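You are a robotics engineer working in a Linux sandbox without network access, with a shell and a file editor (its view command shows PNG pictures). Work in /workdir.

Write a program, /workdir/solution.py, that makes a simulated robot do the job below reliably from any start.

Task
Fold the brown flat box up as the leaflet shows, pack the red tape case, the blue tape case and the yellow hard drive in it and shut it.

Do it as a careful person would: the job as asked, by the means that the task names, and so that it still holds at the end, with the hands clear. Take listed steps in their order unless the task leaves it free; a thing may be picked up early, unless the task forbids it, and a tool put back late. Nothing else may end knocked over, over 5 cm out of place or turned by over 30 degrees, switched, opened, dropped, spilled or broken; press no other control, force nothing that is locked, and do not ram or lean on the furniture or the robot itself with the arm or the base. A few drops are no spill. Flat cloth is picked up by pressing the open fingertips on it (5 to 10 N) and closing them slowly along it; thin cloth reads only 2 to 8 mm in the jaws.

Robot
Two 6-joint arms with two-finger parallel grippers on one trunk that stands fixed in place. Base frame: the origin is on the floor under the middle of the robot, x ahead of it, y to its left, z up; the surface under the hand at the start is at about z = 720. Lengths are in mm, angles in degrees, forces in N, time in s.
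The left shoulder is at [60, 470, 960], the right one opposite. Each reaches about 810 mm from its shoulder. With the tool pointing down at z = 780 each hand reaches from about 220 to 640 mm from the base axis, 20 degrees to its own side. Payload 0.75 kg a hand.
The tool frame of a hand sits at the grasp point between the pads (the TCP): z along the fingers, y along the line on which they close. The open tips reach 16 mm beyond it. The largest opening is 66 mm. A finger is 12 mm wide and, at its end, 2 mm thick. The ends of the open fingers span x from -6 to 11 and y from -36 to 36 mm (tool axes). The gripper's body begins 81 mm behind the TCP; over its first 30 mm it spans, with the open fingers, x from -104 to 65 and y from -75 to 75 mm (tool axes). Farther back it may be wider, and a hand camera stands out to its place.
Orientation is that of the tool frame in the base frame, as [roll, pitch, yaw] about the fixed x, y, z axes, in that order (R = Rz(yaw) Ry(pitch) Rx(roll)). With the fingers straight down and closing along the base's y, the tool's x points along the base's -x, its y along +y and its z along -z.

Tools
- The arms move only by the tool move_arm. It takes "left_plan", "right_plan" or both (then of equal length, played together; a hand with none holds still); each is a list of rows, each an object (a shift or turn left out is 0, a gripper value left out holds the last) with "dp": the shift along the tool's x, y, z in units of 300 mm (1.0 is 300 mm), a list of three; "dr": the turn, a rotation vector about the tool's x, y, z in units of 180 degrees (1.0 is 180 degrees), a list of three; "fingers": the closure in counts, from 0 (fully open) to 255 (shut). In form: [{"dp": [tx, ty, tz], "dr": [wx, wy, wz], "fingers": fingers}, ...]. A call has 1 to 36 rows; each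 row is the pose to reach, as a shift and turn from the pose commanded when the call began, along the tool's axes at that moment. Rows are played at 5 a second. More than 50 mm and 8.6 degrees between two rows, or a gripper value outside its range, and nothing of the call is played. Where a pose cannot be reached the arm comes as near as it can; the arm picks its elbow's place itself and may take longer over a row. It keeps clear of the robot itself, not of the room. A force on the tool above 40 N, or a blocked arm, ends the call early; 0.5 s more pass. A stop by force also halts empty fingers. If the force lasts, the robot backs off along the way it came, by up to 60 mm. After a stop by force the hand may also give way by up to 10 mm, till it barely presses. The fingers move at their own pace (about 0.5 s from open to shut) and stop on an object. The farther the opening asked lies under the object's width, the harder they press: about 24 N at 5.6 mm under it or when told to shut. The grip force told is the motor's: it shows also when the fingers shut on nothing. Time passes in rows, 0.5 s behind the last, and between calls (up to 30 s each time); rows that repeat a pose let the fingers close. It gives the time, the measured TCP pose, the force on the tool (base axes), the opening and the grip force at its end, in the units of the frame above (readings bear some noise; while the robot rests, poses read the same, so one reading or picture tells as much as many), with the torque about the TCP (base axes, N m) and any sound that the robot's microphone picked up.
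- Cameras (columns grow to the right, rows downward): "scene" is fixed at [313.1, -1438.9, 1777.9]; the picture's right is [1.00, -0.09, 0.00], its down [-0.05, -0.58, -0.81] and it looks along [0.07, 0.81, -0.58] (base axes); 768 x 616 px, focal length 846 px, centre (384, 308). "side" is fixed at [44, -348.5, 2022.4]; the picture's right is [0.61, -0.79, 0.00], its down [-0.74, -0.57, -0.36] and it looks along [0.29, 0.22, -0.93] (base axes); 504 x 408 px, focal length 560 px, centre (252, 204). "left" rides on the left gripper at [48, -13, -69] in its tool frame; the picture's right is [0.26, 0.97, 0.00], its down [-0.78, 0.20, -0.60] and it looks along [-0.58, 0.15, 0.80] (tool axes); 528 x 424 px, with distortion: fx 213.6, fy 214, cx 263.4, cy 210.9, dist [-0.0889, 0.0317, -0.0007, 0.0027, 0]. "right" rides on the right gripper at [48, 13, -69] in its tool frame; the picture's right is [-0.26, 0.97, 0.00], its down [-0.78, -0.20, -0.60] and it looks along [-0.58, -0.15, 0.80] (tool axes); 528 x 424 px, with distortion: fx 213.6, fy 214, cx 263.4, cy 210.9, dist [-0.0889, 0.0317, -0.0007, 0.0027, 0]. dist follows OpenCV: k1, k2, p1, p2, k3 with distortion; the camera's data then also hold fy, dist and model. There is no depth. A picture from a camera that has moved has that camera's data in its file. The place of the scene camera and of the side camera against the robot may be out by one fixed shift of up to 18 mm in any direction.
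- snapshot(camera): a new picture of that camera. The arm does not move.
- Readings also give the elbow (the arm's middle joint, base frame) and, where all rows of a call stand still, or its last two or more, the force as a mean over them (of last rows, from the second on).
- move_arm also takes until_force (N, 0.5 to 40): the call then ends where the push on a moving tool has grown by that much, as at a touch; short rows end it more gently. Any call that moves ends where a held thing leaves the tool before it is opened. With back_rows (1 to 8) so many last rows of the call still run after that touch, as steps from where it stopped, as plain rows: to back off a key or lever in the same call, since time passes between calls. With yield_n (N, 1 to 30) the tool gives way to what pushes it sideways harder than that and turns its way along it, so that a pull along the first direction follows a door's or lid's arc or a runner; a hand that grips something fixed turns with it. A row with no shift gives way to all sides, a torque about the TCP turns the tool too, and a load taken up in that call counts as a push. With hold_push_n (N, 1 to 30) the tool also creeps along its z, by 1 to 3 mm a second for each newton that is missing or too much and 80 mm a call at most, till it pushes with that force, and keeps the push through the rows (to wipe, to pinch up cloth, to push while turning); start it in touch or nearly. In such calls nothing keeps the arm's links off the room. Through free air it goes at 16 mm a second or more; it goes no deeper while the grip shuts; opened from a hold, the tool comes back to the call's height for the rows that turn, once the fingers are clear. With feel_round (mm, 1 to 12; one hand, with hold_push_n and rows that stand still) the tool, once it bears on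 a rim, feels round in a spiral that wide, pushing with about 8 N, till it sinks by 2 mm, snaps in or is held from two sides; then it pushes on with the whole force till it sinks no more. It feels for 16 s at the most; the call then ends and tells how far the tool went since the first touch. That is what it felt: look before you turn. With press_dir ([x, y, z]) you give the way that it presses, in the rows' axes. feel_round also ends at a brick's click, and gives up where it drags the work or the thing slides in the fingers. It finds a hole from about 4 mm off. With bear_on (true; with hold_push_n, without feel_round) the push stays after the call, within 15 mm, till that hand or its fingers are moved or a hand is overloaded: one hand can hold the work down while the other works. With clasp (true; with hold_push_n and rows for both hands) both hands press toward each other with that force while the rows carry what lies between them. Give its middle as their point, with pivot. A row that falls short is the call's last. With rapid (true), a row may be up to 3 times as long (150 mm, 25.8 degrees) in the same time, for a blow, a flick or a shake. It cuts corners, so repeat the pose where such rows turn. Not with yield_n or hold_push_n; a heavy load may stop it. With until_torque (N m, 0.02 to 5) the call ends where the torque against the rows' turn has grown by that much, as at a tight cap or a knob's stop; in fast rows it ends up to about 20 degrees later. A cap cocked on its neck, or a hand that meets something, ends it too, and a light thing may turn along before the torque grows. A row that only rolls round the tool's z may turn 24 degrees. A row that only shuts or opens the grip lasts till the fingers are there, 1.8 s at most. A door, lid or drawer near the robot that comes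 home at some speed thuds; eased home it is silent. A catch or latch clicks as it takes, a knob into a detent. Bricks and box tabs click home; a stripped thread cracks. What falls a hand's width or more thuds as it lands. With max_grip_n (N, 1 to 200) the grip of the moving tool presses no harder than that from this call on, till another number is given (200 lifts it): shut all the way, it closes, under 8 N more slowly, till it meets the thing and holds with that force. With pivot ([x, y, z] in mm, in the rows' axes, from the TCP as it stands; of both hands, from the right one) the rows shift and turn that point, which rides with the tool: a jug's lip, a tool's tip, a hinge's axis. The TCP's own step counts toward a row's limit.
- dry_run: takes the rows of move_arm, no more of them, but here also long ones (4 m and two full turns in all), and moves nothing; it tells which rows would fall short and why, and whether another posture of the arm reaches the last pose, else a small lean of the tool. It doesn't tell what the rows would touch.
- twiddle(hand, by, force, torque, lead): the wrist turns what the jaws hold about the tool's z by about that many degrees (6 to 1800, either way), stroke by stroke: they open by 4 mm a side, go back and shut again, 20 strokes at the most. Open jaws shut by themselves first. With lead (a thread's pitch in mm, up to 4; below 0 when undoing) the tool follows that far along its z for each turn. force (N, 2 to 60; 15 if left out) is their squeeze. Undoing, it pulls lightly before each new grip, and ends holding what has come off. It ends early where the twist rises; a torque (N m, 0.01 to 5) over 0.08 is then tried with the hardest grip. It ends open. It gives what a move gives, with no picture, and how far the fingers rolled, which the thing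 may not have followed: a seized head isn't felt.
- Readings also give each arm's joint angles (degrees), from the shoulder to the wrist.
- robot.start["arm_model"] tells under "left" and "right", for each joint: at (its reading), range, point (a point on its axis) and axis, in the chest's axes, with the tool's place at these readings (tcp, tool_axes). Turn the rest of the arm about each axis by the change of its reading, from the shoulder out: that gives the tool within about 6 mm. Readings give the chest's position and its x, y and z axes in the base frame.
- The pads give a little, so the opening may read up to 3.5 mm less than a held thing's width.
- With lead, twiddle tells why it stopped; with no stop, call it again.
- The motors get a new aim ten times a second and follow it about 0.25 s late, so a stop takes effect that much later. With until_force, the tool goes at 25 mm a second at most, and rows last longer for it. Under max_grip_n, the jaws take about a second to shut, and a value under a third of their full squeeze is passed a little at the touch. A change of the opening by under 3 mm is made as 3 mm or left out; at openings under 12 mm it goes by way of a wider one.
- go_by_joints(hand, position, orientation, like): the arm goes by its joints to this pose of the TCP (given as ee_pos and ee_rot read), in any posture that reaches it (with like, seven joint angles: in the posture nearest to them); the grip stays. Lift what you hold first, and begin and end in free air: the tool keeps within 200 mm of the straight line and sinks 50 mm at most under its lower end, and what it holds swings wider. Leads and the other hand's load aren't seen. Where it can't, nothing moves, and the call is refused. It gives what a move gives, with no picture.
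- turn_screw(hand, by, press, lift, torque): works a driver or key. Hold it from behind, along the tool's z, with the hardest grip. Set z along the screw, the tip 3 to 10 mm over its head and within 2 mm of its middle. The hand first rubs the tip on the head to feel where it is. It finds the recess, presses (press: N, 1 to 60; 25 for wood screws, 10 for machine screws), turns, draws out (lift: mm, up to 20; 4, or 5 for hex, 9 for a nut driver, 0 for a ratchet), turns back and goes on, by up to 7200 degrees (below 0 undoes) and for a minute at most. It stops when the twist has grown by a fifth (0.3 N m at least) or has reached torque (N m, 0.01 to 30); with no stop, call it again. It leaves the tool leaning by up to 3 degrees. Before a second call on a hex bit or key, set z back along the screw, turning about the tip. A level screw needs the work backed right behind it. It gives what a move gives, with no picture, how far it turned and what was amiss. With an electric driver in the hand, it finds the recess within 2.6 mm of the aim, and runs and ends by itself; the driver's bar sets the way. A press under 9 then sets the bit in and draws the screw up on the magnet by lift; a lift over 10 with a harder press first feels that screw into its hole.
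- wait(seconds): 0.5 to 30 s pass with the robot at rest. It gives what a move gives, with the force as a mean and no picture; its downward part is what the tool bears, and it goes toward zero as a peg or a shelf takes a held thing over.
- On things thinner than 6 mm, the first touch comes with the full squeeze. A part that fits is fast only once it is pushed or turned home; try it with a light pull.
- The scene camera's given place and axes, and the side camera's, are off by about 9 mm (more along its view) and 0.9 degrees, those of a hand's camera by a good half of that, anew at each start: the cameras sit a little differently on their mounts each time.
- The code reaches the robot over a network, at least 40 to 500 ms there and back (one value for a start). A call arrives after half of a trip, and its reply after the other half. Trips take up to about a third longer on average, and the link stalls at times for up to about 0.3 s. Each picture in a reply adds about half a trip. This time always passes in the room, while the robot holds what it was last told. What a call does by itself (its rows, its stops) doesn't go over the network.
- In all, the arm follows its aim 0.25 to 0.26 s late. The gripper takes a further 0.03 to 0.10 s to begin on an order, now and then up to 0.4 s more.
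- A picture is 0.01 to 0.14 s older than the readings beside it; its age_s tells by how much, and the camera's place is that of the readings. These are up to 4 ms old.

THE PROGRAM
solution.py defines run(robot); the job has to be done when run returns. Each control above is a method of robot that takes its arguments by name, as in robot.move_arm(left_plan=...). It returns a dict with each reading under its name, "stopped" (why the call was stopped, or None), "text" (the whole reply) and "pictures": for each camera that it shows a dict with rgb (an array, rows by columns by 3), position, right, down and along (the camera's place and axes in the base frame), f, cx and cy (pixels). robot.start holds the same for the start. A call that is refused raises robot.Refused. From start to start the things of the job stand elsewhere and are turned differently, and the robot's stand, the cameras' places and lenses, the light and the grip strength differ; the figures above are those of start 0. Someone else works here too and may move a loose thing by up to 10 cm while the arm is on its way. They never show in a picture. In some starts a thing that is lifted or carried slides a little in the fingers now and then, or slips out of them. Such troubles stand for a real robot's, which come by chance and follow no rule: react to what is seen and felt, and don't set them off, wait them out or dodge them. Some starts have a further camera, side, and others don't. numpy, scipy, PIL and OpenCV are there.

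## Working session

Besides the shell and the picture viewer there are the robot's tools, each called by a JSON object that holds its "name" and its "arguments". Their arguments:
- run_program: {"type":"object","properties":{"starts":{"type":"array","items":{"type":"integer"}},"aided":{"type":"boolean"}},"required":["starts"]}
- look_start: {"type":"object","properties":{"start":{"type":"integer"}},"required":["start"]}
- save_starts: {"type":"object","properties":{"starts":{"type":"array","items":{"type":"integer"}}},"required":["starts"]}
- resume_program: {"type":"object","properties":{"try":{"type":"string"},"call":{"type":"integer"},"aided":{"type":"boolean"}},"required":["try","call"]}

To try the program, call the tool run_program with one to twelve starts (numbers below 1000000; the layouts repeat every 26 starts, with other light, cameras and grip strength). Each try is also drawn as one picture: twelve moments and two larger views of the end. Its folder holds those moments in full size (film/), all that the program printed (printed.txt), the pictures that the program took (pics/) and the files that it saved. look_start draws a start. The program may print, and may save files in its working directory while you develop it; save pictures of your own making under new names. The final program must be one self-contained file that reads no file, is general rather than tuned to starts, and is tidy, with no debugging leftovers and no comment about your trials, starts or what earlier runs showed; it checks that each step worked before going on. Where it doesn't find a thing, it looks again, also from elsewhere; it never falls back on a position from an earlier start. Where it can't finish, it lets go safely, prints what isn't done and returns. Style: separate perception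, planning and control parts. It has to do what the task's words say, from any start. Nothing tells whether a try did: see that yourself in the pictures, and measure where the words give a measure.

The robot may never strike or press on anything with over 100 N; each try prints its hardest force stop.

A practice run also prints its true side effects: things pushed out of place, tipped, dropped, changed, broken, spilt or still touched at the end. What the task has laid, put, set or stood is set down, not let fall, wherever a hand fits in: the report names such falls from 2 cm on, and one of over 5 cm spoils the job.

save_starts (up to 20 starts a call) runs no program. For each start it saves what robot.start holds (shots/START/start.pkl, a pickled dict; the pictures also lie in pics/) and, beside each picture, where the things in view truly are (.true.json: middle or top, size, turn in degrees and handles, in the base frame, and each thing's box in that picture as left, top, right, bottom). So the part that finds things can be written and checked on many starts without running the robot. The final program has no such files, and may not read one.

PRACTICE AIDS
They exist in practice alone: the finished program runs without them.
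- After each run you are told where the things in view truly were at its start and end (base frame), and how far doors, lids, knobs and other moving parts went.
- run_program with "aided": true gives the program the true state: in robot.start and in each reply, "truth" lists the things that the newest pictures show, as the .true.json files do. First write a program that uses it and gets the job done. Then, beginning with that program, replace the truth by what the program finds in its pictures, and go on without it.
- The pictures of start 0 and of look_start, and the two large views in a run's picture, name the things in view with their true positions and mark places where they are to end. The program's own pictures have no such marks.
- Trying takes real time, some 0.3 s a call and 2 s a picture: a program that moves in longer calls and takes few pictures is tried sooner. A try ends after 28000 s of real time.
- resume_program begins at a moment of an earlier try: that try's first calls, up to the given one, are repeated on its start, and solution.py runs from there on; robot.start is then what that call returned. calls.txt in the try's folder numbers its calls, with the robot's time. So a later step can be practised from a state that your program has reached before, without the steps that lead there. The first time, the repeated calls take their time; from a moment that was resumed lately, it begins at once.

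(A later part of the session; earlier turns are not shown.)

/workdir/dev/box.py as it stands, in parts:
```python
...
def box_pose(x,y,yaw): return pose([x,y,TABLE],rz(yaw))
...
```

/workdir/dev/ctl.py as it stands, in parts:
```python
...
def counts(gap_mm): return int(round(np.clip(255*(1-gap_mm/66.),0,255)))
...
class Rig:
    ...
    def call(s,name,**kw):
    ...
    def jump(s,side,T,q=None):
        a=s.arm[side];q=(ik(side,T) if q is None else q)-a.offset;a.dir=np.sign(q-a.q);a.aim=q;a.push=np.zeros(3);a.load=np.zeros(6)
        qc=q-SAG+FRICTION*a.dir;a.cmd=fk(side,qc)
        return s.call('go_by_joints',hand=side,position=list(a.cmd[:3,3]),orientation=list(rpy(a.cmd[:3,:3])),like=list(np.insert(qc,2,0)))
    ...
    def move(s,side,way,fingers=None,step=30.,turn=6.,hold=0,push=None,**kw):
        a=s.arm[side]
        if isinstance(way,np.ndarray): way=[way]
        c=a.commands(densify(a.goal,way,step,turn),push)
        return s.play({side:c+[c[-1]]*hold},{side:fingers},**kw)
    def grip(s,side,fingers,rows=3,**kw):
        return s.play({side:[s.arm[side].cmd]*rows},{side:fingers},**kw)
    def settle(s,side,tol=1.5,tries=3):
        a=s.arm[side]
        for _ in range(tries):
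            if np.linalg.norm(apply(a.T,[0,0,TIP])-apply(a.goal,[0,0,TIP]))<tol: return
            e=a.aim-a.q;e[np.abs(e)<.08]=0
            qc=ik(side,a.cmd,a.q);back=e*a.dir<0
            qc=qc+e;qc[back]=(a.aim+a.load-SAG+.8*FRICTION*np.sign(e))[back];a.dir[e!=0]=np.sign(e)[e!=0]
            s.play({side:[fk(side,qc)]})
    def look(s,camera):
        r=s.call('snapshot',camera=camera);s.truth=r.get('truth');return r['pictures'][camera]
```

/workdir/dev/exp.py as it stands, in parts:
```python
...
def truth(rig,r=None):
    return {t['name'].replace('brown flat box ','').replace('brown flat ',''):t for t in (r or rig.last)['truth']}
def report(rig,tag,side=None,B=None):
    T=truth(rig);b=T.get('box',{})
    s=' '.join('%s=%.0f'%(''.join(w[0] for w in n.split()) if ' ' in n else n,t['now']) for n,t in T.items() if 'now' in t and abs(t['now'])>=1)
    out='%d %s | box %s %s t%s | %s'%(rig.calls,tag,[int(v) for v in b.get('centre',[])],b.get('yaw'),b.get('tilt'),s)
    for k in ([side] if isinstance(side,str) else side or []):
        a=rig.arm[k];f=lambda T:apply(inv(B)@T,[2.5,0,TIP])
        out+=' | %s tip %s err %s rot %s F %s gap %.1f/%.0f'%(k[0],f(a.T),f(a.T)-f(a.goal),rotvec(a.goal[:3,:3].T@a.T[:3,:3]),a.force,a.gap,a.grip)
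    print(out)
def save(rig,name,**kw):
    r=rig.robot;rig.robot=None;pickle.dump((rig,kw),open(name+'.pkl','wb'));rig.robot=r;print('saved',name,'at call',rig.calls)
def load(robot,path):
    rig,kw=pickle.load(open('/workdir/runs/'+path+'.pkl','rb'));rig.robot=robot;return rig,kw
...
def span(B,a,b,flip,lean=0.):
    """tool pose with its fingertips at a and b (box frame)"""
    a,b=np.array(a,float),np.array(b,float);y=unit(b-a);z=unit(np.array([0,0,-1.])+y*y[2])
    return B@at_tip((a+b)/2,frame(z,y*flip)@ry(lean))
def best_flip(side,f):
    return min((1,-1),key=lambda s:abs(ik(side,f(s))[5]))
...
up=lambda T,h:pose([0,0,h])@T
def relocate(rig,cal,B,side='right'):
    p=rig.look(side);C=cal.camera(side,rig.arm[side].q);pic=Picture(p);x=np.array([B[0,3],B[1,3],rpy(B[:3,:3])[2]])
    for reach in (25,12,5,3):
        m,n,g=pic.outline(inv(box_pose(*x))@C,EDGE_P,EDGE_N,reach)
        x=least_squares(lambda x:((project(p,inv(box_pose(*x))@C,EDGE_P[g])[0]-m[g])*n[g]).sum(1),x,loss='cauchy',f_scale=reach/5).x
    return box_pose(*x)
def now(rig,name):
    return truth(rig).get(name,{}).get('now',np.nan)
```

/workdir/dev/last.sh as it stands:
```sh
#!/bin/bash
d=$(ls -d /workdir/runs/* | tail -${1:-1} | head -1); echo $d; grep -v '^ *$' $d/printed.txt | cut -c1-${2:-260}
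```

```bash
cd /workdir; cat solution.py; cat dev/calib.py dev/see.py dev/clear.py dev/cam.py; dev/last.sh 60 220; cat shots/17/*scene.true.json | head -c 3000
```

```text
import sys; sys.path.insert(0,'/workdir/dev')
from exp import *
@guard
def run(robot):
    rig,kw=load(robot,'007_start17/cal');B=kw['B'];cal=kw['cal'];R='right';A=rig.arm[R]
    first=True
    for sq,P,dz in ((10,12,0),(10,12,-1),(10,12,1),(10,12,-2),(10,12,2),(15,15,0),(15,15,-1),(15,15,1),(8,20,0),(8,20,-1),(8,8,0),(8,8,-1),(12,18,-.5),(12,18,-1.5)):
        a=np.array([89,0,3.]);b=np.array([150,0,dz])
        flip=best_flip(R,lambda s:span(B,a,b,s))
        if first: rig.jump(R,up(span(B,a,b,flip),100));first=False
        rig.move(R,up(span(B,a,b,flip),100),fingers=counts(61),push=[0,0,0],max_grip_n=200);B=relocate(rig,cal,B)
        T=span(B,a,b,flip)
        rig.move(R,[up(T,30),up(T,8)],step=20);rig.settle(R)
        rig.move(R,[up(T,4),T],step=3);rig.move(R,[T]*2,push=[0,0,-P]);z=apply(inv(B)@A.T,[[2.5,-30.5*flip,16],[2.5,30.5*flip,16]])[:,2];F=A.force[2];t0=rig.t
        rig.grip(R,255,rows=2,max_grip_n=sq);g0=(A.gap,A.grip);t1=rig.t-t0
        a[0]=145-A.gap;B2=B@pose([apply(inv(B)@A.T,[2.5,0,16])[0]+A.gap/2-145,0,0])
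        way=[span(B2,a,[101.5+43.5*np.cos(np.radians(th)),0,43.5*np.sin(np.radians(th))+dz],flip) for th in np.arange(3,22,3)]
        if A.gap>40: rig.move(R,way,turn=4,hold=1)
        print('sq',sq,'P',P,'dz',dz,'tips z',z,'Fz %.0f'%F,'t %.1f'%t1,'gap/grip',g0,'->',(A.gap,A.grip),'angle',now(rig,'right side'),'tilt',truth(rig)['box']['tilt'],end=' ')
        rig.move(R,up(A.goal,15),fingers=counts(61),push=[0,0,0],max_grip_n=200);print('rest',now(rig,'right side'),truth(rig)['box']['centre'])
from see import *
from ctl import *
from clear import *
class Calibration:
    """Joint offsets and camera mounts, fitted to pictures of the flat blank."""
    def __init__(s,start):
        s.mount={k:inv(read_pose(start,k))@cam_pose(start['pictures'][k]) for k in SIGN}
        for k in SIGN: s.mount[k][:3,3]=[48,13*SIGN[k],-69]
        s.mount.update({k:cam_pose(p) for k,p in start['pictures'].items() if k not in SIGN})
        s.shift={k:np.zeros(6) for k in s.mount};s.offset={k:np.zeros(6) for k in SIGN};s.seen=[];s.places=[]
    def camera(s,name,q=None,offset=None,shift=None):
        T=s.mount[name]@delta(s.shift[name] if shift is None else shift)
        return fk(name,q+(s.offset[name] if offset is None else offset))@T if name in SIGN else T
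    def add(s,name,q,T,H):
        C=np.linalg.inv(H+1e-6*np.eye(6))+np.diag(np.repeat([.5,.1] if name in SIGN else [.3,.02],3)**2)
        s.seen.append((name,q,T,np.linalg.cholesky(np.linalg.inv(C)).T,len(s.places)-1))
    def solve(s):
        names=list(s.mount);n=len(names)
        def split(x): return dict(zip(names,x[:6*n].reshape(-1,6))),dict(zip(SIGN,x[6*n:6*n+12].reshape(2,6))),x[6*n+12:].reshape(-1,3)
        spread=np.concatenate([np.repeat([3.5,.35] if k in SIGN else [12,.7],3) for k in names]+[np.full(12,1.5)])
        def res(x):
            shift,offset,places=split(x)
            return np.concatenate([x[:len(spread)]/spread]+[W@twist(inv(box_pose(*places[i])@T)@s.camera(k,q,offset.get(k),shift[k])) for k,q,T,W,i in s.seen])
        x=np.concatenate([s.shift[k] for k in names]+[s.offset[k] for k in SIGN]+s.places)
        r=least_squares(res,x,loss='soft_l1',f_scale=2.)
        s.shift,s.offset,places=split(r.x);s.places=list(places)
        return np.sqrt((r.fun[len(spread):].reshape(-1,6)**2).mean(1))
def survey_poses(side,cal,B,count,other):
    rng=np.random.default_rng(1);found=[];DOWN=np.diag([-1.,1,-1]);p=other
    for _ in range(1500):
        pos=[rng.uniform(300,450),B[1,3]+SIGN[side]*-rng.uniform(-60,220),rng.uniform(850,940)]
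        R=from_rotvec([SIGN[side]*rng.uniform(-15,50),rng.uniform(-25,15),0])@rz(rng.uniform(-90,90))@DOWN
        q=reachable(side,pose(pos,R),12.)
        if q is None or q[4]<20 or abs(q[3])>80: continue
        P,r=arm_points(side,q,66)
        if P[:,0].max()>560 or (block_distance(P,*STAND)-r).min()<30: continue
        uv,z=project(p,inv(B)@cal.camera(side,q),EDGE_P)
        n=(in_view(p,uv,z,15)&(uv[:,1]<190+110*(abs(uv[:,0]-263)<70))).sum()
        found.append((n,q))
        if len(found)>300: break
    found.sort(key=lambda f:-f[0]);Q=np.array([q for n,q in found[:max(len(found)//3,count)]]);w=np.array([2,2,2,1.5,1.5,1]);chosen=[Q[0]]
    while len(chosen)<count: chosen.append(Q[np.min([np.linalg.norm((Q-c)*w,axis=1) for c in chosen],0).argmax()])
    return sorted(chosen,key=lambda q:q[5])
PARK={k:pose([300,-SIGN[k]*400,1000],np.diag([-1.,1,-1])) for k in SIGN}
def calibrate(rig,start,count=7):
    cal=Calibration(start);x,y,yaw,sc=find_blank([(p,cam_pose(p)) for p in start['pictures'].values()]);cal.places.append(np.array([x,y,yaw],float))
    def take(name,p=None):
        p=p or rig.look(name);q=rig.arm[name].q.copy() if name in SIGN else None
        T,H,n=Picture(p).fit_blank(inv(box_pose(*cal.places[-1]))@cal.camera(name,q))
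        if n>50: cal.add(name,q,T,H);cal.solve()
        return n
    take('right',start['pictures']['right'])
    rig.jump('right',PARK['right'])
    for side in ('left','right'):
        ns=[]
        for q in survey_poses(side,cal,box_pose(*cal.places[-1]),count,start['pictures'][side]):
            rig.jump(side,fk(side,q),q);ns.append(take(side))
        print(side,ns)
        if side=='left':
            rig.jump(side,PARK[side]);print([take(k) for k in cal.mount if k not in SIGN])
    print('res',cal.solve().round(1));print('place',cal.places,'\noffset',cal.offset,'\nshift',cal.shift)
    for k in SIGN: rig.arm[k].offset=cal.offset[k]
    return cal
from box import *
from scipy.optimize import least_squares
from scipy.ndimage import map_coordinates
EDGE_P,EDGE_N=blank_edge()
def delta(x): return pose(x[:3],from_rotvec(x[3:6]))
def twist(T): return np.r_[T[:3,3],rotvec(T[:3,:3])]
def cardness(rgb):
    rgb=rgb.astype('f4');r,g,b=rgb[...,0],rgb[...,1],rgb[...,2]
    warm=np.clip(((r-b)/(r+30)-.13)/.12,0,1)*np.clip(((g-b)/np.maximum(r-b,1)-.25)/.15,0,1)
    return warm*np.clip((r-50)/50,0,1)
def in_view(p,uv,z,m=0):
    h,w=p['rgb'].shape[:2];return (z>15)&(uv[...,0]>=m)&(uv[...,0]<w-m)&(uv[...,1]>=m)&(uv[...,1]<h-m)
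def find_blank(views,res=5.):
    """Coarse place of the flat blank from (picture, camera pose) pairs: x, y, yaw, score."""
    xs=np.arange(-100,1050,res);ys=np.arange(-850,650,res);X,Y=np.meshgrid(xs,ys,indexing='ij')
    G=np.stack([X,Y,np.full_like(X,TABLE+CARD)],-1);total=np.zeros(X.shape,'f4');weight=np.zeros(X.shape,'f4')
    for p,T in views:
        uv,z=project(p,T,G);rgb=cv2.remap(cv2.blur(p['rgb'],(3,3)),uv[...,0].astype('f4'),uv[...,1].astype('f4'),cv2.INTER_LINEAR)
        w=in_view(p,uv,z)*np.where(rgb.max(2)<45,.25,1.)
        total+=w*(2*cardness(rgb)-1);weight+=w
    score=(total/np.maximum(weight,1)).astype('f4')
    k=np.arange(-66,67)*res;K=np.stack([*np.meshgrid(k,k,indexing='ij'),np.zeros((133,133))],-1);best=(-9,)
    for yaw in range(0,360,4):
        m=on_blank(K@rz(yaw)).astype('u1');ring=cv2.dilate(m,np.ones((11,11),'u1'))-m
        c=cv2.filter2D(score,-1,(m/m.sum()-ring/ring.sum()).astype('f4'),borderType=cv2.BORDER_CONSTANT)
        i,j=np.unravel_index(c.argmax(),c.shape)
        if c[i,j]>best[0]: best=(float(c[i,j]),xs[i],ys[j],yaw)
    return best[1],best[2],best[3],best[0]
class Picture:
    def __init__(s,p):
        s.p=p;rgb=cv2.GaussianBlur(p['rgb'].astype('f4'),(0,0),.8)
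        s.lum=.6*rgb[...,0]+.4*rgb[...,1];s.warm=(rgb[...,0]-rgb[...,2])/(rgb.sum(2)+30)
    def outline(s,T,P,N,reach):
        """Where the bright card ends near the points P, searched along their normals in the picture."""
        uv,z=project(s.p,T,P);t=project(s.p,T,P+np.cross([0,0,1],N))[0]-uv
        n=np.c_[t[:,1],-t[:,0]]/(np.linalg.norm(t,axis=1)[:,None]+1e-9);n*=np.sign(((project(s.p,T,P+N)[0]-uv)*n).sum(1))[:,None]
        k=np.arange(-reach,reach+.01,.5);Q=uv[:,None]+k[None,:,None]*n[:,None]
        f=lambda im,o:map_coordinates(im,[Q[...,1]+o*n[:,None,1],Q[...,0]+o*n[:,None,0]],order=1,mode='nearest')
        g=f(s.lum,-.75)-f(s.lum,.75);a,b=f(s.lum,-3),f(s.lum,3.5)
        ok=(f(s.warm,-3)>.06)&(b>.13*a)&(b<.75*a)
        i=np.clip((g*ok).argmax(1),1,len(k)-2);r=np.arange(len(P));g0,g1,g2=g[r,i-1],g[r,i],g[r,i+1]
        sub=np.clip((g0-g2)/(2*np.minimum(g0-2*g1+g2,-1e-6)),-1,1)*.5
        return uv+(k[i]+sub)[:,None]*n,n,ok[r,i]&(g1>10)&in_view(s.p,uv,z,6)
    def fit_blank(s,T,reaches=(30,20,12,6,3,2.5),slack=(30,5)):
        """Camera pose in the blank's frame, its information matrix and the number of outline points that agree."""
        T0=T;prior=1/np.repeat(slack,3)
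        for reach in reaches:
            m,n,g=s.outline(T,EDGE_P,EDGE_N,reach)
            if g.sum()<20: return T,np.zeros((6,6)),0
            res=lambda x:((project(s.p,T@delta(x),EDGE_P[g])[0]-m[g])*n[g]).sum(1)
            for _ in range(4):
                r=res(np.zeros(6));J=np.array([res(d)-r for d in np.eye(6)*1e-3]).T*1e3
                w=1/(1+(r/(reach/5))**2)/(reach/5)**2;H=J.T@(J*w[:,None])
                T=T@delta(-np.linalg.solve(H+np.diag(prior**2),J.T@(w*r)+prior**2*twist(inv(T0)@T)))
        return T,H/8,int((np.abs(res(np.zeros(6)))<.8).sum())
from box import *
def _grid(xs,ys,zs): return np.array([(x,y,z) for x in xs for y in ys for z in zs],float)
def finger_points(gap_mm):
    """Points on the skin of both fingers, in the tool frame."""
    P=[]
    for back in (0,4,9,15,22,30,40,52,66,88):
        inner=.078*back;outer=min(1.6+.42*back,26.);lo,hi=np.interp(back,[0,66,72,88],[-3.5,-27,-19,-19]),np.interp(back,[0,66,72,88],[8.5,29,19,19])
        P+=[(x,s*(gap_mm/2+y),16-back) for x in (lo,(lo+hi)/2,hi) for y in (inner,outer) for s in (1,-1)]
    return np.array(P)
def body_points(side):
    """Points on the skin of the gripper's body and wrist, in the tool frame."""
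    cam=np.array([52,13*SIGN[side],-76.])
    return np.vstack([_grid((-20,0,20),np.linspace(-75,75,7),(-73,-100)),_grid((-40,28),(-24,24),(-90,-135)),
        _grid((-65,-90,-105),(-23,0,23),(-100,-140)),_grid((-116,),(-23,23),(-112,-125)),_grid((-13,13),(-13,13),(-10,12))+cam,
        _grid((-28,28),(-28,28),(-165,-200,-225))])
BODY={k:body_points(k) for k in SIGN}
def arm_points(side,q,gap_mm):
    elbow,wrist,T=chain(side,q);t=np.linspace(0,1,7)[:,None]
    P=np.vstack([apply(T,finger_points(gap_mm)),apply(T,BODY[side]),elbow+(wrist-elbow)*t])
    return P,np.r_[np.zeros(len(P)-7),np.full(7,35.)]
def block_distance(P,T,half):
    d=np.abs((P-T[:3,3])@T[:3,:3])-half
    return np.linalg.norm(np.maximum(d,0),axis=-1)+np.minimum(d.max(-1),0)
STAND=(pose([-30,0,800]),np.array([212,660,32.]))
def reachable(side,T,margin=6.,near=None):
    q=ik(side,T,near)
    return q if q is not None and (q>LIMITS[:,0]+margin).all() and (q<LIMITS[:,1]-margin).all() and q[2]>20 else None
from kin import *
import cv2
def cam_pose(p):
    R=np.array([p['right'],p['down'],p['along']],float).T
    u,_,vt=np.linalg.svd(R); return pose(p['position'],u@vt)
def project(p,T,P):
    X=(np.asarray(P,float)-T[:3,3])@T[:3,:3]
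    z=np.maximum(X[...,2],1e-3); x=X[...,0]/z; y=X[...,1]/z
    if 'dist' in p and p['dist'] is not None:
        k1,k2,p1,p2,k3=p['dist']; r2=x*x+y*y; r2c=np.minimum(r2,4.0)
        g=1+r2c*(k1+r2c*(k2+r2c*k3))
        x,y=x*g+2*p1*x*y+p2*(r2+2*x*x),y*g+p1*(r2+2*y*y)+2*p2*x*y
    return np.stack([p['f']*x+p['cx']-.5,p.get('fy',p['f'])*y+p['cy']-.5],-1),X[...,2]
def ortho(p,T,B,xr,yr,res,z):
    xs=np.arange(xr[0],xr[1],res); ys=np.arange(yr[0],yr[1],res)
    X,Y=np.meshgrid(xs,ys,indexing='ij')
    P=apply(B,np.stack([X,Y,np.full_like(X,z)],-1))
    uv,d=project(p,T,P)
    return cv2.remap(p['rgb'],uv[...,0].astype('f4'),uv[...,1].astype('f4'),cv2.INTER_CUBIC)
/workdir/runs/003_start20
/workdir/runs/003_start20 ['.link', 'solution.py', 'printed.txt', 'pics'] 3.13.15 (main, Aug  5 2026, 12:25:43) [GCC 15.3.0]
['Refused', 'start']
dict_keys(['stopped', 'text', 't', 'left_ee_pos', 'left_ee_rot', 'left_contact_force', 'left_torque', 'left_finger_gap', 'left_grasp_force', 'left_joint angles', 'left_elbow', 'right_ee_pos', 'right_ee_rot', 'right_conta
['brown flat box', 'red tape case', 'brown flat box inside', 'blue tape case', 'yellow hard drive', 'brown flat box right side', 'brown flat box right front ear', 'brown flat box right back ear', 'brown flat box front wa
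1.7160189151763916 t: 2.4
left_ee_pos: [342.9, 385.0, 1016.5]
left_ee_rot: [179.8, -0.2, 179.9]
left_contact_force: [1.5, 0.5, 1.0]
left_torque: [0.02, 0.11, -0.04]
left_finger_gap: 66.0
left_grasp_force: 0.2
left_joint angles: [16.7, -11.2, 0.0, 110.7, -0.1, 80.8, 16.6]
left_elbow: [60.0, 470.2, 1265.8]
right_ee_pos: [290.4, -4.6, 847.5]
right_ee_rot: [179.7, 0.1, -180.0]
right_contact_force: [1.1, 1.0, 2.5]
right_torque: [-0.08, 0.03, 0.01]
right_finger_gap: 66.0
right_grasp_force: 0.0
right_joint angles: [63.6, 39.7, 0.0, 70.8, 0.1, 69.2, 63.6]
right_elbow: [164.9, -257.1, 1153.1]
right joints allow a turn about the tool's z of: [110.0, -230.0]
chest position: [0.0, 0.1, 960.1]
chest axes: [[1.0, 0.0, 0.0], [0.0, 1.0, 0.0], [0.0, 0.0, 1.0]] dict_keys(['stopped', 'text', 't', 'left_ee_pos', 'left_ee_rot', 'left_contact_force', 'left_torque', 'left_finger_gap', 'left_grasp_force', 'left_joint ang
1.0763800144195557 t: 4.0
left_ee_pos: [342.9, 385.0, 1016.4]
left_ee_rot: [179.8, -0.2, 179.9]
left_contact_force: [1.8, 0.7, 0.1]
left_mean force: [0.95, 0.06, 0.76]
left_torque: [0.04, 0.09, -0.07]
left_finger_gap: 66.0
left_grasp_force: 0.2
left_joint angles: [16.8, -11.2, 0.0, 110.7, -0.1, 80.8, 16.6]
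left_elbow: [60.0, 470.2, 1265.8]
right_ee_pos: [290.3, -5.0, 845.7]
right_ee_rot: [179.8, 0.1, -180.0]
right_contact_force: [0.9, 0.7, 2.0]
right_mean force: [0.81, 1.07, 1.56]
right_torque: [-0.06, 0.06, -0.01]
right_finger_gap: 0.0
right_grasp_force: 15.9
right_joint angles: [63.7, 39.8, 0.0, 71.1, 0.1, 68.9, 63.6]
right_elbow: [164.9, -257.1, 1153.1]
right joints allow a turn about the tool's z of: [110.0, -230.0]
chest position: [0.0, 0.1, 960.1]
chest axes: [[1.0, 0.0, 0.0], [0.0, 1.0, 0.0], [0.0, 0.0, 1.0]]
0.6786015033721924 taken dict_keys(['stopped', 'text', 'taken', 'truth', 'pictures'])
0.41165852546691895 {'stopped': None, 'text': 'right hand would fall short: row 1 (row 1: joint 2 at its end (1 is at the shoulder); short by 449.0 mm and 0.0 degrees; no clear posture reaches the last pose from here)', 
1.4885544776916504 t: 6.4
left_ee_pos: [342.8, 384.9, 1016.3]
left_ee_rot: [179.8, -0.2, 179.9]
left_contact_force: [0.3, -0.1, 0.5]
left_torque: [0.01, 0.07, 0.01]
left_finger_gap: 66.0
left_grasp_force: 0.0
left_joint angles: [16.8, -11.2, 0.0, 110.7, -0.1, 80.8, 16.6]
left_elbow: [60.0, 470.2, 1265.8]
right_ee_pos: [299.4, -9.9, 814.1]
right_ee_rot: [-179.0, -0.5, -180.0]
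right_contact_force: [-0.5, -1.1, -0.8]
right_torque: [0.12, -0.04, 0.0]
right_finger_gap: 0.0
right_grasp_force: 16.3
right_joint angles: [62.5, 43.3, 0.0, 71.0, 0.0, 66.7, 62.5]
right_elbow: [175.0, -249.0, 1136.9]
right joints allow a turn about the tool's z of: [110.0, -230.0]
chest position: [0.0, 0.1, 960.1]
chest axes: [[1.0, 0.0, 0.0], [0.0, 1.0, 0.0], [0.0, 0.0, 1.0]]
stopped in row 3 (right hand): the force on the tool changed by as much as was asked; the commanded pose now lies on the row's line, as far along as the tool got stopped in row 3 (right hand): the force on the tool chang
t: 8.0
left_ee_pos: [342.6, 385.0, 1016.3]
left_ee_rot: [179.8, -0.2, 179.9]
left_contact_force: [1.3, 0.4, -0.6]
left_mean force: [0.54, 0.23, 0.52]
left_torque: [-0.02, 0.1, -0.01]
left_finger_gap: 66.0
left_grasp_force: 0.0
left_joint angles: [16.8, -11.2, 0.0, 110.7, -0.1, 80.8, 16.6]
left_elbow: [60.0, 470.2, 1265.8]
right_ee_pos: [298.9, -9.3, 814.4]
right_ee_rot: [-179.1, -0.5, 179.9]
right_contact_force: [-0.9, -1.3, -1.0]
right_mean force: [-0.33, -1.26, -0.63]
right_torque: [0.05, -0.03, 0.03]
right_finger_gap: 0.0
right_grasp_force: 16.3
right_joint angles: [62.6, 43.3, 0.0, 71.0, 0.0, 66.8, 62.6]
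right_elbow: [175.0, -248.9, 1138.0]
chest position: [0.0, 0.1, 960.1]
chest axes: [[1.0, 0.0, 0.0], [0.0, 1.0, 0.0], [0.0, 0.0, 1.0]]
t: 9.2
left_ee_pos: [342.6, 385.0, 1016.3]
left_ee_rot: [179.8, -0.2, 179.8]
left_contact_force: [1.4, 0.3, 0.3]
left_mean force: [0.78, -0.25, 0.5]
left_torque: [-0.01, 0.09, -0.01]
left_finger_gap: 66.0
left_grasp_force: 0.1
left_joint angles: [16.8, -11.2, 0.0, 110.8, -0.1, 80.8, 16.6]
left_elbow: [60.0, 470.2, 1265.8]
right_ee_pos: [298.8, -9.3, 814.5]
right_ee_rot: [-179.1, -0.5, -180.0]
right_contact_force: [1.4, 2.1, -0.1]
right_mean force: [0.86, 1.74, -0.34]
right_torque: [-0.01, 0.01, 0.01]
right_finger_gap: 0.0
right_grasp_force: 15.4
right_joint angles: [62.6, 43.3, 0.0, 71.0, 0.0, 66.8, 62.6]
right_elbow: [175.0, -248.9, 1138.0]
right joints allow a turn about the tool's z of: [110.0, -230.0]
chest position: [0.0, 0.1, 960.1]
chest axes: [[1.0, 0.0, 0.0], [0.0, 1.0, 0.0], [0.0, 0.0, 1.0]]
t: 10.4
left_ee_pos: [342.6, 385.0, 1016.2]
left_ee_rot: [179.8, -0.2, 179.8]
left_contact_force: [1.1, 0.2, 0.0]
left_mean force: [0.74, -0.03, 0.45]
left_torque: [0.0, 0.07, 0.03]
left_finger_gap: 66.0
left_grasp_force: 0.1
left_joint angles: [16.8, -11.2, 0.0, 110.8, -0.1, 80.7, 16.6]
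left_elbow: [60.0, 470.2, 1265.8]
right_ee_pos: [295.0, -12.8, 832.0]
right_ee_rot: [-177.7, -1.2, 179.9]
right_contact_force: [-0.2, -0.2, -2.4]
right_mean force: [-0.31, -1.05, -2.44]
right_torque: [0.1, -0.03, -0.01]
right_finger_gap: 0.0
right_grasp_force: 16.0
right_joint angles: [62.8, 41.9, 0.0, 70.1, 0.0, 70.6, 62.8]
right_elbow: [171.9, -252.2, 1143.9]
right joints allow a turn about the tool's z of: [110.0, -230.0]
chest position: [0.0, 0.1, 960.1]
chest axes: [[1.0, 0.0, 0.0], [0.0, 1.0, 0.0], [0.0, 0.0, 1.0]]
{'name': 'brown flat box', 'centre': [404.0, -31.0, 721.0], 'size': [203.0, 153.0, 3.0], 'yaw': -179.0, 'tilt': 0, 'foot_top_z': [720.0, 723.0]}
{'name': 'red tape case', 'centre': [379.0, 234.0, 740.0], 'size': [79.0, 54.0, 16.0], 'yaw': -177.0, 'tilt': 0, 'foot_top_z': [732.0, 748.0]}
{'name': 'brown flat box inside', 'top': [404.0, -33.0, 723.0], 'size': [176.0, 116.0], 'yaw': -179.0}
{'name': 'blue tape case', 'centre': [374.0, 319.0, 740.0], 'size': [79.0, 54.0, 16.0], 'yaw': -177.0, 'tilt': 0, 'foot_top_z': [732.0, 748.0]}
{'name': 'yellow hard drive', 'centre': [369.0, 404.0, 740.0], 'size': [90.0, 48.0, 16.0], 'yaw': -177.0, 'tilt': 0, 'foot_top_z': [732.0, 748.0]}
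{'name': 'brown flat box right side', 'centre': [281.0, -34.0, 721.0], 'moves': 'turns', 'axis': [-0.02, 1.0, 0.0], 'pivot': [303.0, -33.0, 721.0], 'now': 0.0, 'shut_open': [90.0, 0.0]}
{'name': 'brown flat box right front ear', 'centre': [279.0, 67.0, 721.0], 'handles': [[283.0, 87.0, 721.0]], 'moves': 'turns', 'axis': [1.0, 0.02, 0.0], 'pivot': [279.0, 39.0, 721.0], 'now': -0.0, 'shut_open': [90.0, 0.
{'name': 'brown flat box right back ear', 'centre': [283.0, -131.0, 721.0], 'handles': [[288.0, -149.0, 721.0]], 'moves': 'turns', 'axis': [-1.0, -0.02, 0.0], 'pivot': [282.0, -107.0, 721.0], 'now': 0.0, 'shut_open': [90
{'name': 'brown flat box front wall', 'centre': [402.0, 67.0, 721.0], 'moves': 'turns', 'axis': [1.0, 0.02, 0.0], 'pivot': [403.0, 45.0, 721.0], 'now': -0.0, 'shut_open': [90.0, 0.0]}
{'name': 'brown flat box wall top', 'centre': [402.0, 92.0, 721.0], 'moves': 'turns', 'axis': [1.0, 0.02, 0.0], 'pivot': [402.0, 88.0, 721.0], 'now': -0.0, 'shut_open': [90.0, 0.0]}
{'name': 'brown flat box back wall', 'centre': [406.0, -130.0, 721.0], 'moves': 'turns', 'axis': [-1.0, -0.02, 0.0], 'pivot': [406.0, -108.0, 721.0], 'now': -0.0, 'shut_open': [90.0, 0.0]}
{'name': 'brown flat box inner wall', 'centre': [401.0, 116.0, 721.0], 'handles': [[401.0, 129.0, 721.0]], 'moves': 'turns', 'axis': [1.0, 0.02, 0.0], 'pivot': [402.0, 95.0, 721.0], 'now': 0.0, 'shut_open': [90.0, 0.0]}
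{'name': 'brown flat box right lid wing', 'centre': [295.0, -228.0, 721.0], 'handles': [[284.0, -237.0, 721.0]], 'moves': 'turns', 'axis': [-0.02, 1.0, 0.0], 'pivot': [311.0, -225.0, 721.0], 'now': 0.0, 'shut_open': [90.
{'name': 'brown flat box left side', 'centre': [527.0, -29.0, 721.0], 'moves': 'turns', 'axis': [0.02, -1.0, 0.0], 'pivot': [506.0, -30.0, 721.0], 'now': 0.0, 'shut_open': [90.0, 0.0]}
{'name': 'brown flat box lid', 'centre': [408.0, -223.0, 721.0], 'moves': 'turns', 'axis': [-1.0, -0.02, 0.0], 'pivot': [406.0, -151.0, 721.0], 'now': 0.0, 'shut_open': [90.0, 0.0]}
{'name': 'brown flat box left front ear', 'centre': [525.0, 71.0, 721.0], 'handles': [[516.0, 92.0, 721.0]], 'moves': 'turns', 'axis': [1.0, 0.02, 0.0], 'pivot': [526.0, 44.0, 721.0], 'now': -0.0, 'shut_open': [90.0, 0.0cat: 'shots/17/*scene.true.json': No such file or directory
```

View /workdir/start0/pics/000_side.png

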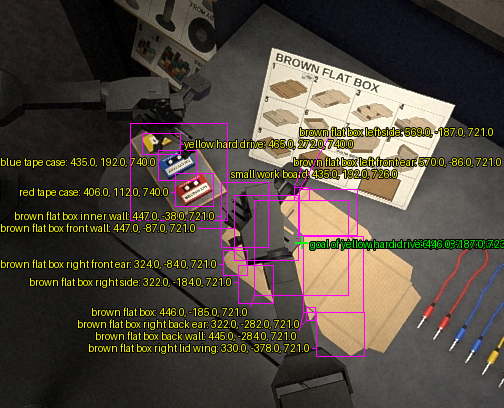

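```bash
cd /workdir; cat dev/last.sh; cat runs/011_start17/printed.txt | cut -c1-220 | head -40; ls viz shots/17 shots/17/pics 2>/dev/null; ls runs/011_start17 runs/011_start17/film
```

```text
#!/bin/bash
d=$(ls -d /workdir/runs/* | tail -${1:-1} | head -1); echo $d; grep -v '^ *$' $d/printed.txt | cut -c1-${2:-260}
sq 10 P 12 dz 0 tips z [3.  0.1] Fz 20 t 5.9 gap/grip (54.8, 7.8) -> (53.6, 8.7) angle 21.3 tilt 0 rest 4.4 [399.0, -77.0, 721.0]
sq 10 P 12 dz -1 tips z [4.2 0.2] Fz 21 t 5.9 gap/grip (47.6, 7.5) -> (45.1, 9.6) angle 24.2 tilt 0 rest 6.2 [400.0, -75.0, 721.0]
sq 10 P 12 dz 1 tips z [3.1 1.2] Fz 21 t 5.9 gap/grip (54.6, 8.7) -> (53.0, 8.2) angle 27.6 tilt 0 rest 8.2 [401.0, -75.0, 721.0]
sq 10 P 12 dz -2 tips z [5.1 0.4] Fz 27 t 5.9 gap/grip (43.1, 8.7) -> (40.1, 7.9) angle 25.1 tilt 0 rest 8.3 [403.0, -74.0, 721.0]
sq 10 P 12 dz 2 tips z [2.9 1.7] Fz 20 t 5.9 gap/grip (53.4, 9.2) -> (51.7, 8.1) angle 30.4 tilt 0 rest 10.1 [404.0, -73.0, 721.0]
sq 15 P 15 dz 0 tips z [3.2 0.4] Fz 23 t 5.8 gap/grip (54.2, 12.7) -> (40.1, 12.8) angle 28.5 tilt 0 STOP 98 stopped in row 2 (right hand): the force on the tool passed its limit at 40 N (the readings are from after the 
rest 10.5 [406.0, -72.0, 721.0]
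sq 15 P 15 dz -1 tips z [4.7 0.3] Fz 13 t 5.9 gap/grip (40.4, 12.8) -> (37.2, 11.8) angle 32.2 tilt 0 rest 11.4 [410.0, -73.0, 722.0]
sq 15 P 15 dz 1 tips z [3.  0.7] Fz 16 t 5.9 gap/grip (46.1, 14.5) -> (38.6, 12.5) angle 33.7 tilt 0 rest 12.5 [419.0, -74.0, 721.0]
sq 8 P 20 dz 0 tips z [3.5 0.2] Fz 18 t 5.9 gap/grip (52.6, 6.0) -> (50.2, 8.4) angle 33.7 tilt 0 STOP 130 stopped in row 2 (right hand): the force on the tool passed its limit at 40 N (the readings are from after the st
rest 13.4 [417.0, -73.0, 721.0]
sq 8 P 20 dz -1 tips z [4.5 0.3] Fz 22 t 5.9 gap/grip (45.1, 5.8) -> (41.4, 6.2) angle 32.0 tilt 0 STOP 141 stopped in row 1 (right hand): the force on the tool passed its limit at 40 N (the readings are from after the s
rest 13.6 [417.0, -73.0, 721.0]
sq 8 P 8 dz 0 tips z [4.  0.5] Fz 4 t 5.9 gap/grip (45.8, 5.4) -> (35.0, 6.0) angle 35.3 tilt 0 rest 14.1 [430.0, -75.0, 721.0]
sq 8 P 8 dz -1 tips z [4.9 0.4] Fz 4 t 5.9 gap/grip (42.2, 6.6) -> (34.6, 4.7) angle 32.0 tilt 0 rest 14.6 [437.0, -76.0, 722.0]
sq 12 P 18 dz -0.5 tips z [4.5 0.5] Fz 16 t 5.9 gap/grip (46.8, 9.8) -> (42.8, 7.7) angle 32.5 tilt 0 rest 14.6 [442.0, -76.0, 722.0]
STOP 183 stopped in row 1 (right hand): the force on the tool passed its limit at 40 N (the readings are from after the stop); the commanded pose is now the measured one
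sq 12 P 18 dz -1.5 tips z [7.9 2.6] Fz 16 t 1.0 gap/grip (55.0, 1.1) -> (58.0, 0.0) angle 12.2 tilt 0 rest 12.2 [442.0, -76.0, 722.0]
                                                                                                                                                                                                                            
shots/17:
pics
start.pkl

shots/17/pics:
000_left.json
000_left.png
000_left.true.json
000_right.json
000_right.png
000_right.true.json
000_scene.json
000_scene.png
000_scene.true.json
000_side.json
000_side.png
000_side.true.json

viz:
a.png
leaf.png
scenes0.png
scenes1.png
scenes2.png
scenes3.png
scenes4.png
runs/011_start17:
calls.txt
film
film.png
pics
printed.txt
solution.py

runs/011_start17/film:
00_43s.png
01_53s.png
02_65s.png
03_83s.png
04_101s.png
05_120s.png
06_139s.png
07_167s.png
08_197s.png
09_233s.png
10_259s.png
11_292s.png
```

View /workdir/viz/leaf.png

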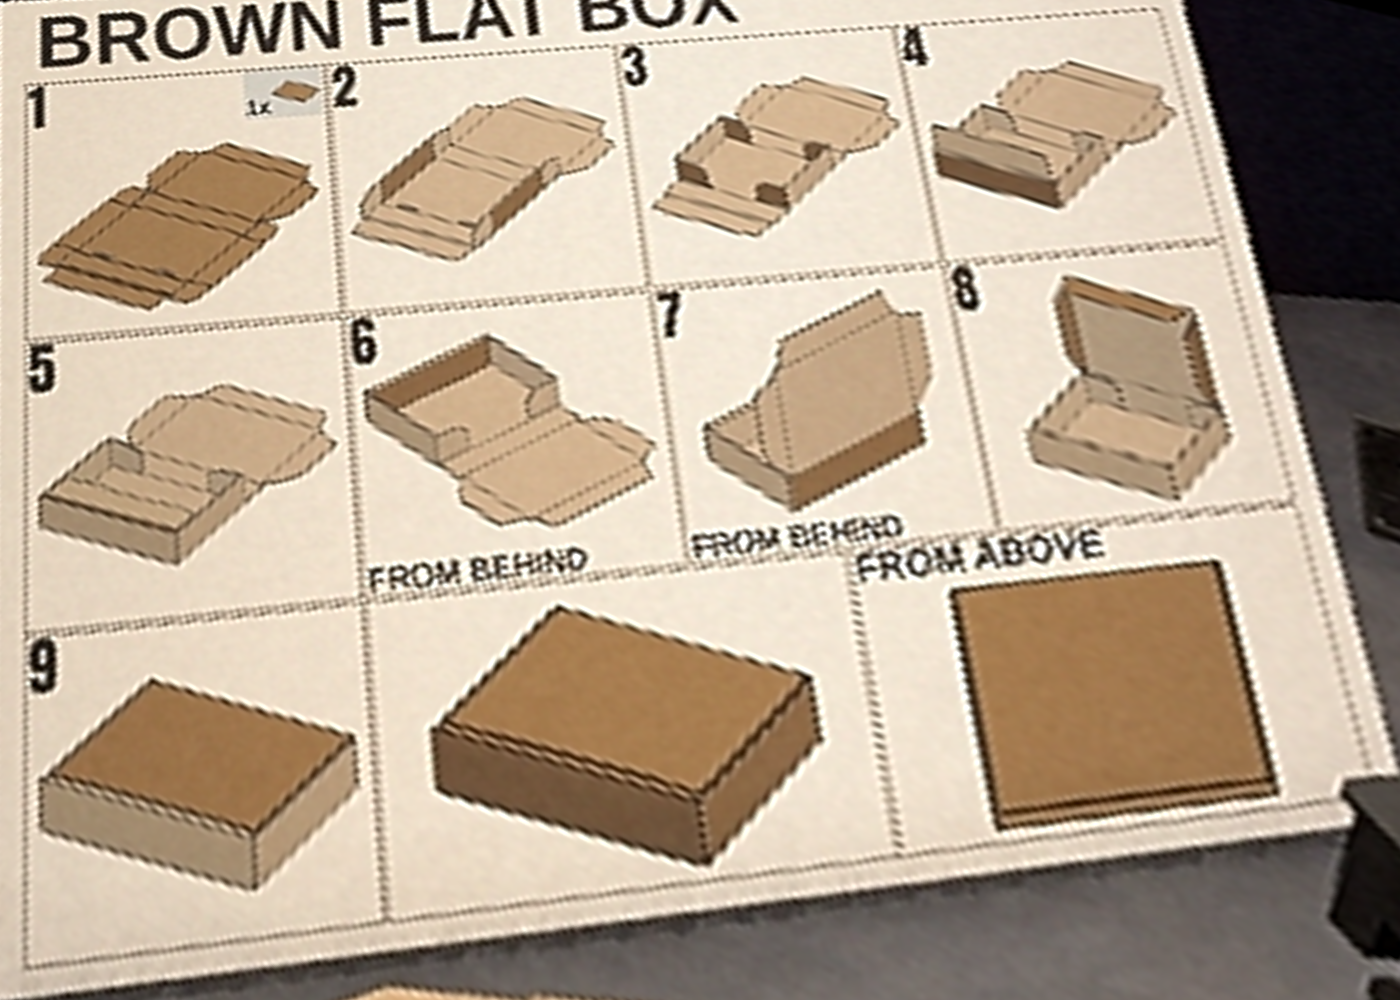

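```bash
cd /workdir; python3 -c "
import json
for t in json.load(open('shots/17/pics/000_side.true.json')): print({k:v for k,v in t.items() if k!='box'})" | cut -c1-330; cat runs/011_start17/calls.txt | sed -n 35,48p | cut -c1-200
```

```text
35 45.0 s go_by_joints
36 46.0 s move_arm
37 46.2 s snapshot
38 48.2 s move_arm
39 49.1 s move_arm
40 50.0 s move_arm
41 50.9 s move_arm
42 52.3 s move_arm
43 53.4 s move_arm
44 59.3 s move_arm
45 62.1 s move_arm
46 63.4 s move_arm
47 64.7 s move_arm
48 64.9 s snapshotTraceback (most recent call last):
  File "<string>", line 3, in <module>
    for t in json.load(open('shots/17/pics/000_side.true.json')): print({k:v for k,v in t.items() if k!='box'})
                                                                                        ^^^^^^^
AttributeError: 'str' object has no attribute 'items'
```

```bash
cd /workdir; cat > solution.py <<'EOF'
import sys; sys.path.insert(0,'/workdir/dev')
from exp import *
def roll_pose(B,a,th,h,flip):
    E=np.array([101.5+43.5*np.cos(np.radians(th))+1.5*np.sin(np.radians(th)),0,1.5+43.5*np.sin(np.radians(th))-1.5*np.cos(np.radians(th))]);d=E-a;L=np.linalg.norm(d)
    phi=np.arctan2(d[2],d[0])-np.arcsin(h/L);g=np.sqrt(L*L-h*h)-.078*h
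    return span(B,a,a+g*np.array([np.cos(phi),0,np.sin(phi)]),flip),np.degrees(phi),g
@guard
def run(robot):
    rig,kw=load(robot,'007_start17/cal');B=kw['B'];cal=kw['cal'];R='right';A=rig.arm[R]
    th0=0
    for cycle in range(4):
        a=np.array([89,0,3.]);b=np.array([150,0,0. if th0<5 else 3.])
        flip=best_flip(R,lambda s:span(B,a,b,s));T=span(B,a,b,flip)
        if cycle==0: rig.jump(R,up(T,100))
        rig.move(R,up(T,100),fingers=counts(61),push=[0,0,0],max_grip_n=200)
        if cycle==0: B=relocate(rig,cal,B)
        else:
            rig.look('side');b0=truth(rig,{'truth':rig.truth})['box'];B=box_pose(*b0['centre'][:2],b0['yaw'])
        h=max(0,43.5*np.sin(np.radians(th0))-3)
        if cycle: b[0]=min(150,101.5+43.5*np.cos(np.radians(th0))+7)
        T=span(B,a,b,flip)
        rig.move(R,[up(T,50),up(T,8)],step=20,fingers=counts(b[0]-a[0]));rig.settle(R)
        rig.move(R,[up(T,4),T],step=3);rig.move(R,[T]*2,push=[0,0,-12])
        rig.grip(R,255,rows=2,max_grip_n=10);report(rig,'shut',R,B)
        th1=now(rig,'right side')
        if th1>75: break
        a[0]=roll_pose(B,a,th0,h,flip)[2]-A.gap+89
        for tgt in (20,35,45):
            way=[]
            for th in np.arange(th1+3,140,3):
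                U,phi,g=roll_pose(B,a,th,h,flip)
                if phi>tgt: break
                way.append(U);th1=th
            if way: rig.move(R,way,turn=4,hold=1)
            report(rig,'roll %d'%th1,R,B)
        rig.move(R,up(A.goal,12),push=[0,0,0]);rig.move(R,up(A.goal,30),fingers=counts(61),max_grip_n=200);report(rig,'rest',R,B)
        th0=now(rig,'right side')
        rig.call('wait',seconds=5);print(now(rig,'right side'))
    save(rig,'s1',B=B,cal=cal,flip=flip)
EOF
```

```text
(no output)
```

{"name": "resume_program", "arguments": {"try": "007_start17", "call": 34, "aided": true}}

```text
start 17: the program ran to its end; ended at 154 s after 51 calls; force stops 0; side effects: none; picture: runs/012_start17/film.png
truly, at the start (base frame, mm): brown flat box middle [400.0, -77.0, 721.0], turned -178.0 degrees; red tape case middle [481.0, 347.0, 740.0], turned 28.0 degrees; brown flat box inside top [400.0, -79.0, 723.0], turned -178.0 degrees; blue tape case middle [521.0, 272.0, 740.0], turned 28.0 degrees; yellow hard drive middle [561.0, 197.0, 740.0], turned 28.0 degrees; brown flat box right side middle [277.0, -81.0, 721.0], turned to 0.0 degrees (shut 90.0, open 0.0); brown flat box right front ear middle [274.0, 19.0, 721.0], turned to -0.0 degrees (shut 90.0, open 0.0); brown flat box right back ear middle [280.0, -178.0, 721.0], turned to 0.0 degrees (shut 90.0, open 0.0); brown flat box front wall middle [397.0, 21.0, 721.0], turned to -0.0 degrees (shut 90.0, open 0.0); brown flat box wall top middle [397.0, 46.0, 721.0], turned to -0.0 degrees (shut 90.0, open 0.0); brown flat box back wall middle [403.0, -176.0, 721.0], turned to -0.0 degrees (shut 90.0, open 0.0); brown flat box inner wall middle [396.0, 70.0, 721.0],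 turned to 0.0 degrees (shut 90.0, open 0.0); brown flat box right lid wing middle [293.0, -275.0, 721.0], turned to 0.0 degrees (shut 90.0, open 0.0); brown flat box lid middle [406.0, -269.0, 721.0], turned to 0.0 degrees (shut 90.0, open 0.0); brown flat box left side middle [523.0, -74.0, 721.0], turned to 0.0 degrees (shut 90.0, open 0.0); small work board middle [521.0, 272.0, 726.0], turned 28.0 degrees
truly, at the end (base frame, mm): brown flat box middle [414.0, -82.0, 722.0], turned -179.0 degrees; red tape case middle [481.0, 347.0, 740.0], turned 28.0 degrees; brown flat box inside top [414.0, -83.0, 723.0], turned -179.0 degrees; blue tape case middle [521.0, 272.0, 740.0], turned 28.0 degrees; yellow hard drive middle [561.0, 197.0, 740.0], turned 28.0 degrees; brown flat box right side middle [296.0, -83.0, 736.0], turned to 41.7 degrees (shut 90.0, open 0.0); brown flat box right front ear middle [295.0, 17.0, 736.0], turned to -0.0 degrees (shut 90.0, open 0.0); brown flat box right back ear middle [298.0, -181.0, 736.0], turned to 0.1 degrees (shut 90.0, open 0.0); brown flat box front wall middle [413.0, 17.0, 722.0], turned to 0.2 degrees (shut 90.0, open 0.0); brown flat box back wall middle [415.0, -180.0, 722.0], turned to -0.1 degrees (shut 90.0, open 0.0); brown flat box wall top middle [412.0, 41.0, 722.0], turned to -0.0 degrees (shut 90.0, open 0.0); brown flat box inner wall middle [412.0, 66.0, 722.0], turned to -0.0 degrees (shut 90.0, open 0.0); brown flat box right lid wing middle [303.0, -277.0, 722.0], turned to 0.1 degrees (shut 90.0, open 0.0); brown flat box lid middle [416.0, -273.0, 722.0], turned to 0.1 degrees (shut 90.0, open 0.0); brown flat box left side middle [537.0, -80.0, 722.0], turned to 1.0 degrees (shut 90.0, open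 0.0); brown flat box left front ear middle [536.0, 20.0, 722.0], turned to 0.2 degrees (shut 90.0, open 0.0)
truly, parts that move: brown flat box right side turns from 90 (shut) to 0 (open) degrees: 0 at the start, 0 to 79.9 on the way, 41.7 at the end; brown flat box right front ear turns from 90 (shut) to 0 (open) degrees: -0 at the start, -0 to -0 on the way, -0 at the end; brown flat box right back ear turns from 90 (shut) to 0 (open) degrees: 0 at the start, 0 to 0.1 on the way, 0.1 at the end; brown flat box front wall turns from 90 (shut) to 0 (open) degrees: -0 at the start, -0 to 0.3 on the way, 0.2 at the end; brown flat box wall top turns from 90 (shut) to 0 (open) degrees: -0 at the start, -0 to -0 on the way, -0 at the end; brown flat box back wall turns from 90 (shut) to 0 (open) degrees: -0 at the start, -0.1 to 0.1 on the way, -0.1 at the end; brown flat box inner wall turns from 90 (shut) to 0 (open) degrees: 0 at the start, 0 to 0 on the way, -0 at the end; brown flat box right lid wing turns from 90 (shut) to 0 (open) degrees: 0 at the start, 0 to 0.1 on the way, 0.1 at the end
```

```bash
cd /workdir; dev/last.sh
```

```text
/workdir/runs/012_start17
43 shut | box [398, -77, 721] -178.0 t0 |  | r tip [120.   -0.6   1.8] err [ 0.5 -0.6  0.3] rot [ 0.1 -0.3 -0.2] F [ 1.2  2.4 19.8] gap 53.8/9
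44 roll 27 | box [398, -77, 721] -178.0 t0 | rs=28 | r tip [117.7  -0.4  11.9] err [ 1.6 -0.4  0.4] rot [ 0.3  0.1 -0.2] F [-4.5 -1.9 14.5] gap 52.0/8
45 roll 45 | box [398, -77, 721] -178.0 t0 | rs=44 | r tip [116.2  -0.5  17.3] err [ 3.9 -0.5  0.2] rot [-0.3  0.2 -0.4] F [-7.2 -5.  16.9] gap 45.8/7
46 roll 57 | box [397, -80, 722] -178.0 t0 | rs=18 | r tip [109.2   5.7   6.5] err [  0.4   5.7 -13.6] rot [0.1 1.2 0.6] F [-0.6 -0.5  1.9] gap 0.0/10
48 rest | box [397, -80, 722] -178.0 t0 | rs=18 | r tip [107.4   0.3  57.7] err [-1.4  0.3 -4.4] rot [0.2 0.  0.4] F [ 5.4  5.4 -2.4] gap 61.1/0
18.3
56 shut | box [395, -80, 721] -177.0 t0 | rs=18 | r tip [116.9   0.5   3.1] err [-2.5  0.5  0.1] rot [ 0.4 -0.  -0.5] F [ 2.4 -0.7 16. ] gap 50.8/10
57 roll 42 | box [396, -80, 721] -177.0 t0 | rs=44 | r tip [114.7   0.7  11.4] err [0.2 0.7 0.2] rot [-0.1  0.1 -0.4] F [-3.9 -6.8 17.8] gap 46.7/7
58 roll 60 | box [397, -80, 721] -178.0 t0 | rs=56 | r tip [114.8   0.4  15.4] err [ 4.1  0.4 -0.8] rot [-0.1  0.6 -0.8] F [-7.8 -6.6 17. ] gap 39.5/6
59 roll 69 | box [398, -80, 721] -178.0 t0 | rs=62 | r tip [113.2  -0.1  17.2] err [ 5.  -0.1 -1. ] rot [-0.5  0.6 -0.6] F [-9.1 -6.6 17.1] gap 37.4/9
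61 rest | box [407, -81, 721] -178.0 t0 | rs=32 ls=1 | r tip [108.    1.1  57.1] err [-0.2  1.1 -3.1] rot [-0.2  0.2  0.4] F [ 1.9  2.5 -3.2] gap 60.7/0
31.9
70 shut | box [405, -81, 721] -178.0 t0 | rs=32 ls=1 | r tip [115.1   0.7   3. ] err [-2.1  0.7 -0. ] rot [0.3 0.  0.1] F [ 2.3 -0.5 16.6] gap 45.1/9
71 roll 55 | box [406, -81, 721] -178.0 t0 | rs=56 ls=1 | r tip [116.4   0.7   9.6] err [ 3.9  0.7 -0.6] rot [-0.6  0.5 -0.4] F [-6.4 -5.1 16.1] gap 33.1/8
72 roll 73 | box [407, -81, 721] -178.0 t0 | rs=71 ls=1 | r tip [113.4   0.6  13.7] err [ 4.5  0.6 -0.6] rot [-0.4  0.7 -0.5] F [-8.2 -5.  17.4] gap 31.9/9
73 roll 82 | box [407, -80, 721] -178.0 t0 | rs=80 ls=1 | r tip [111.    0.5  15.6] err [ 4.3  0.5 -0.3] rot [-0.4  0.7 -0.3] F [-9.5 -7.2 16.7] gap 31.1/9
75 rest | box [418, -81, 722] -179.0 t0 | rs=42 ls=1 | r tip [105.6   2.4  53.7] err [-1.1  2.4 -4.2] rot [-0.2  0.3  0.5] F [ 5.   5.  -3.2] gap 61.3/0
41.7
82 shut | box [410, -83, 721] -179.0 t0 | rs=73 ls=1 | r tip [107.2   3.3   2.8] err [-7.8  3.3 -0.2] rot [ 0.8  0.2 -0.3] F [ 4.   0.8 14.6] gap 21.4/6
82 roll 72 | box [410, -83, 721] -179.0 t0 | rs=73 ls=1 | r tip [107.2   3.3   2.8] err [-7.8  3.3 -0.2] rot [ 0.8  0.2 -0.3] F [ 4.   0.8 14.6] gap 21.4/6
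82 roll 72 | box [410, -83, 721] -179.0 t0 | rs=73 ls=1 | r tip [107.2   3.3   2.8] err [-7.8  3.3 -0.2] rot [ 0.8  0.2 -0.3] F [ 4.   0.8 14.6] gap 21.4/6
82 roll 72 | box [410, -83, 721] -179.0 t0 | rs=73 ls=1 | r tip [107.2   3.3   2.8] err [-7.8  3.3 -0.2] rot [ 0.8  0.2 -0.3] F [ 4.   0.8 14.6] gap 21.4/6
84 rest | box [414, -82, 722] -179.0 t0 | rs=42 ls=1 | r tip [113.2   0.7  43.8] err [-1.8  0.7 -1.2] rot [ 0.2  0.2 -0.3] F [ 0.8  0.8 -2.7] gap 61.4/0
41.7
saved s1 at call 85
```

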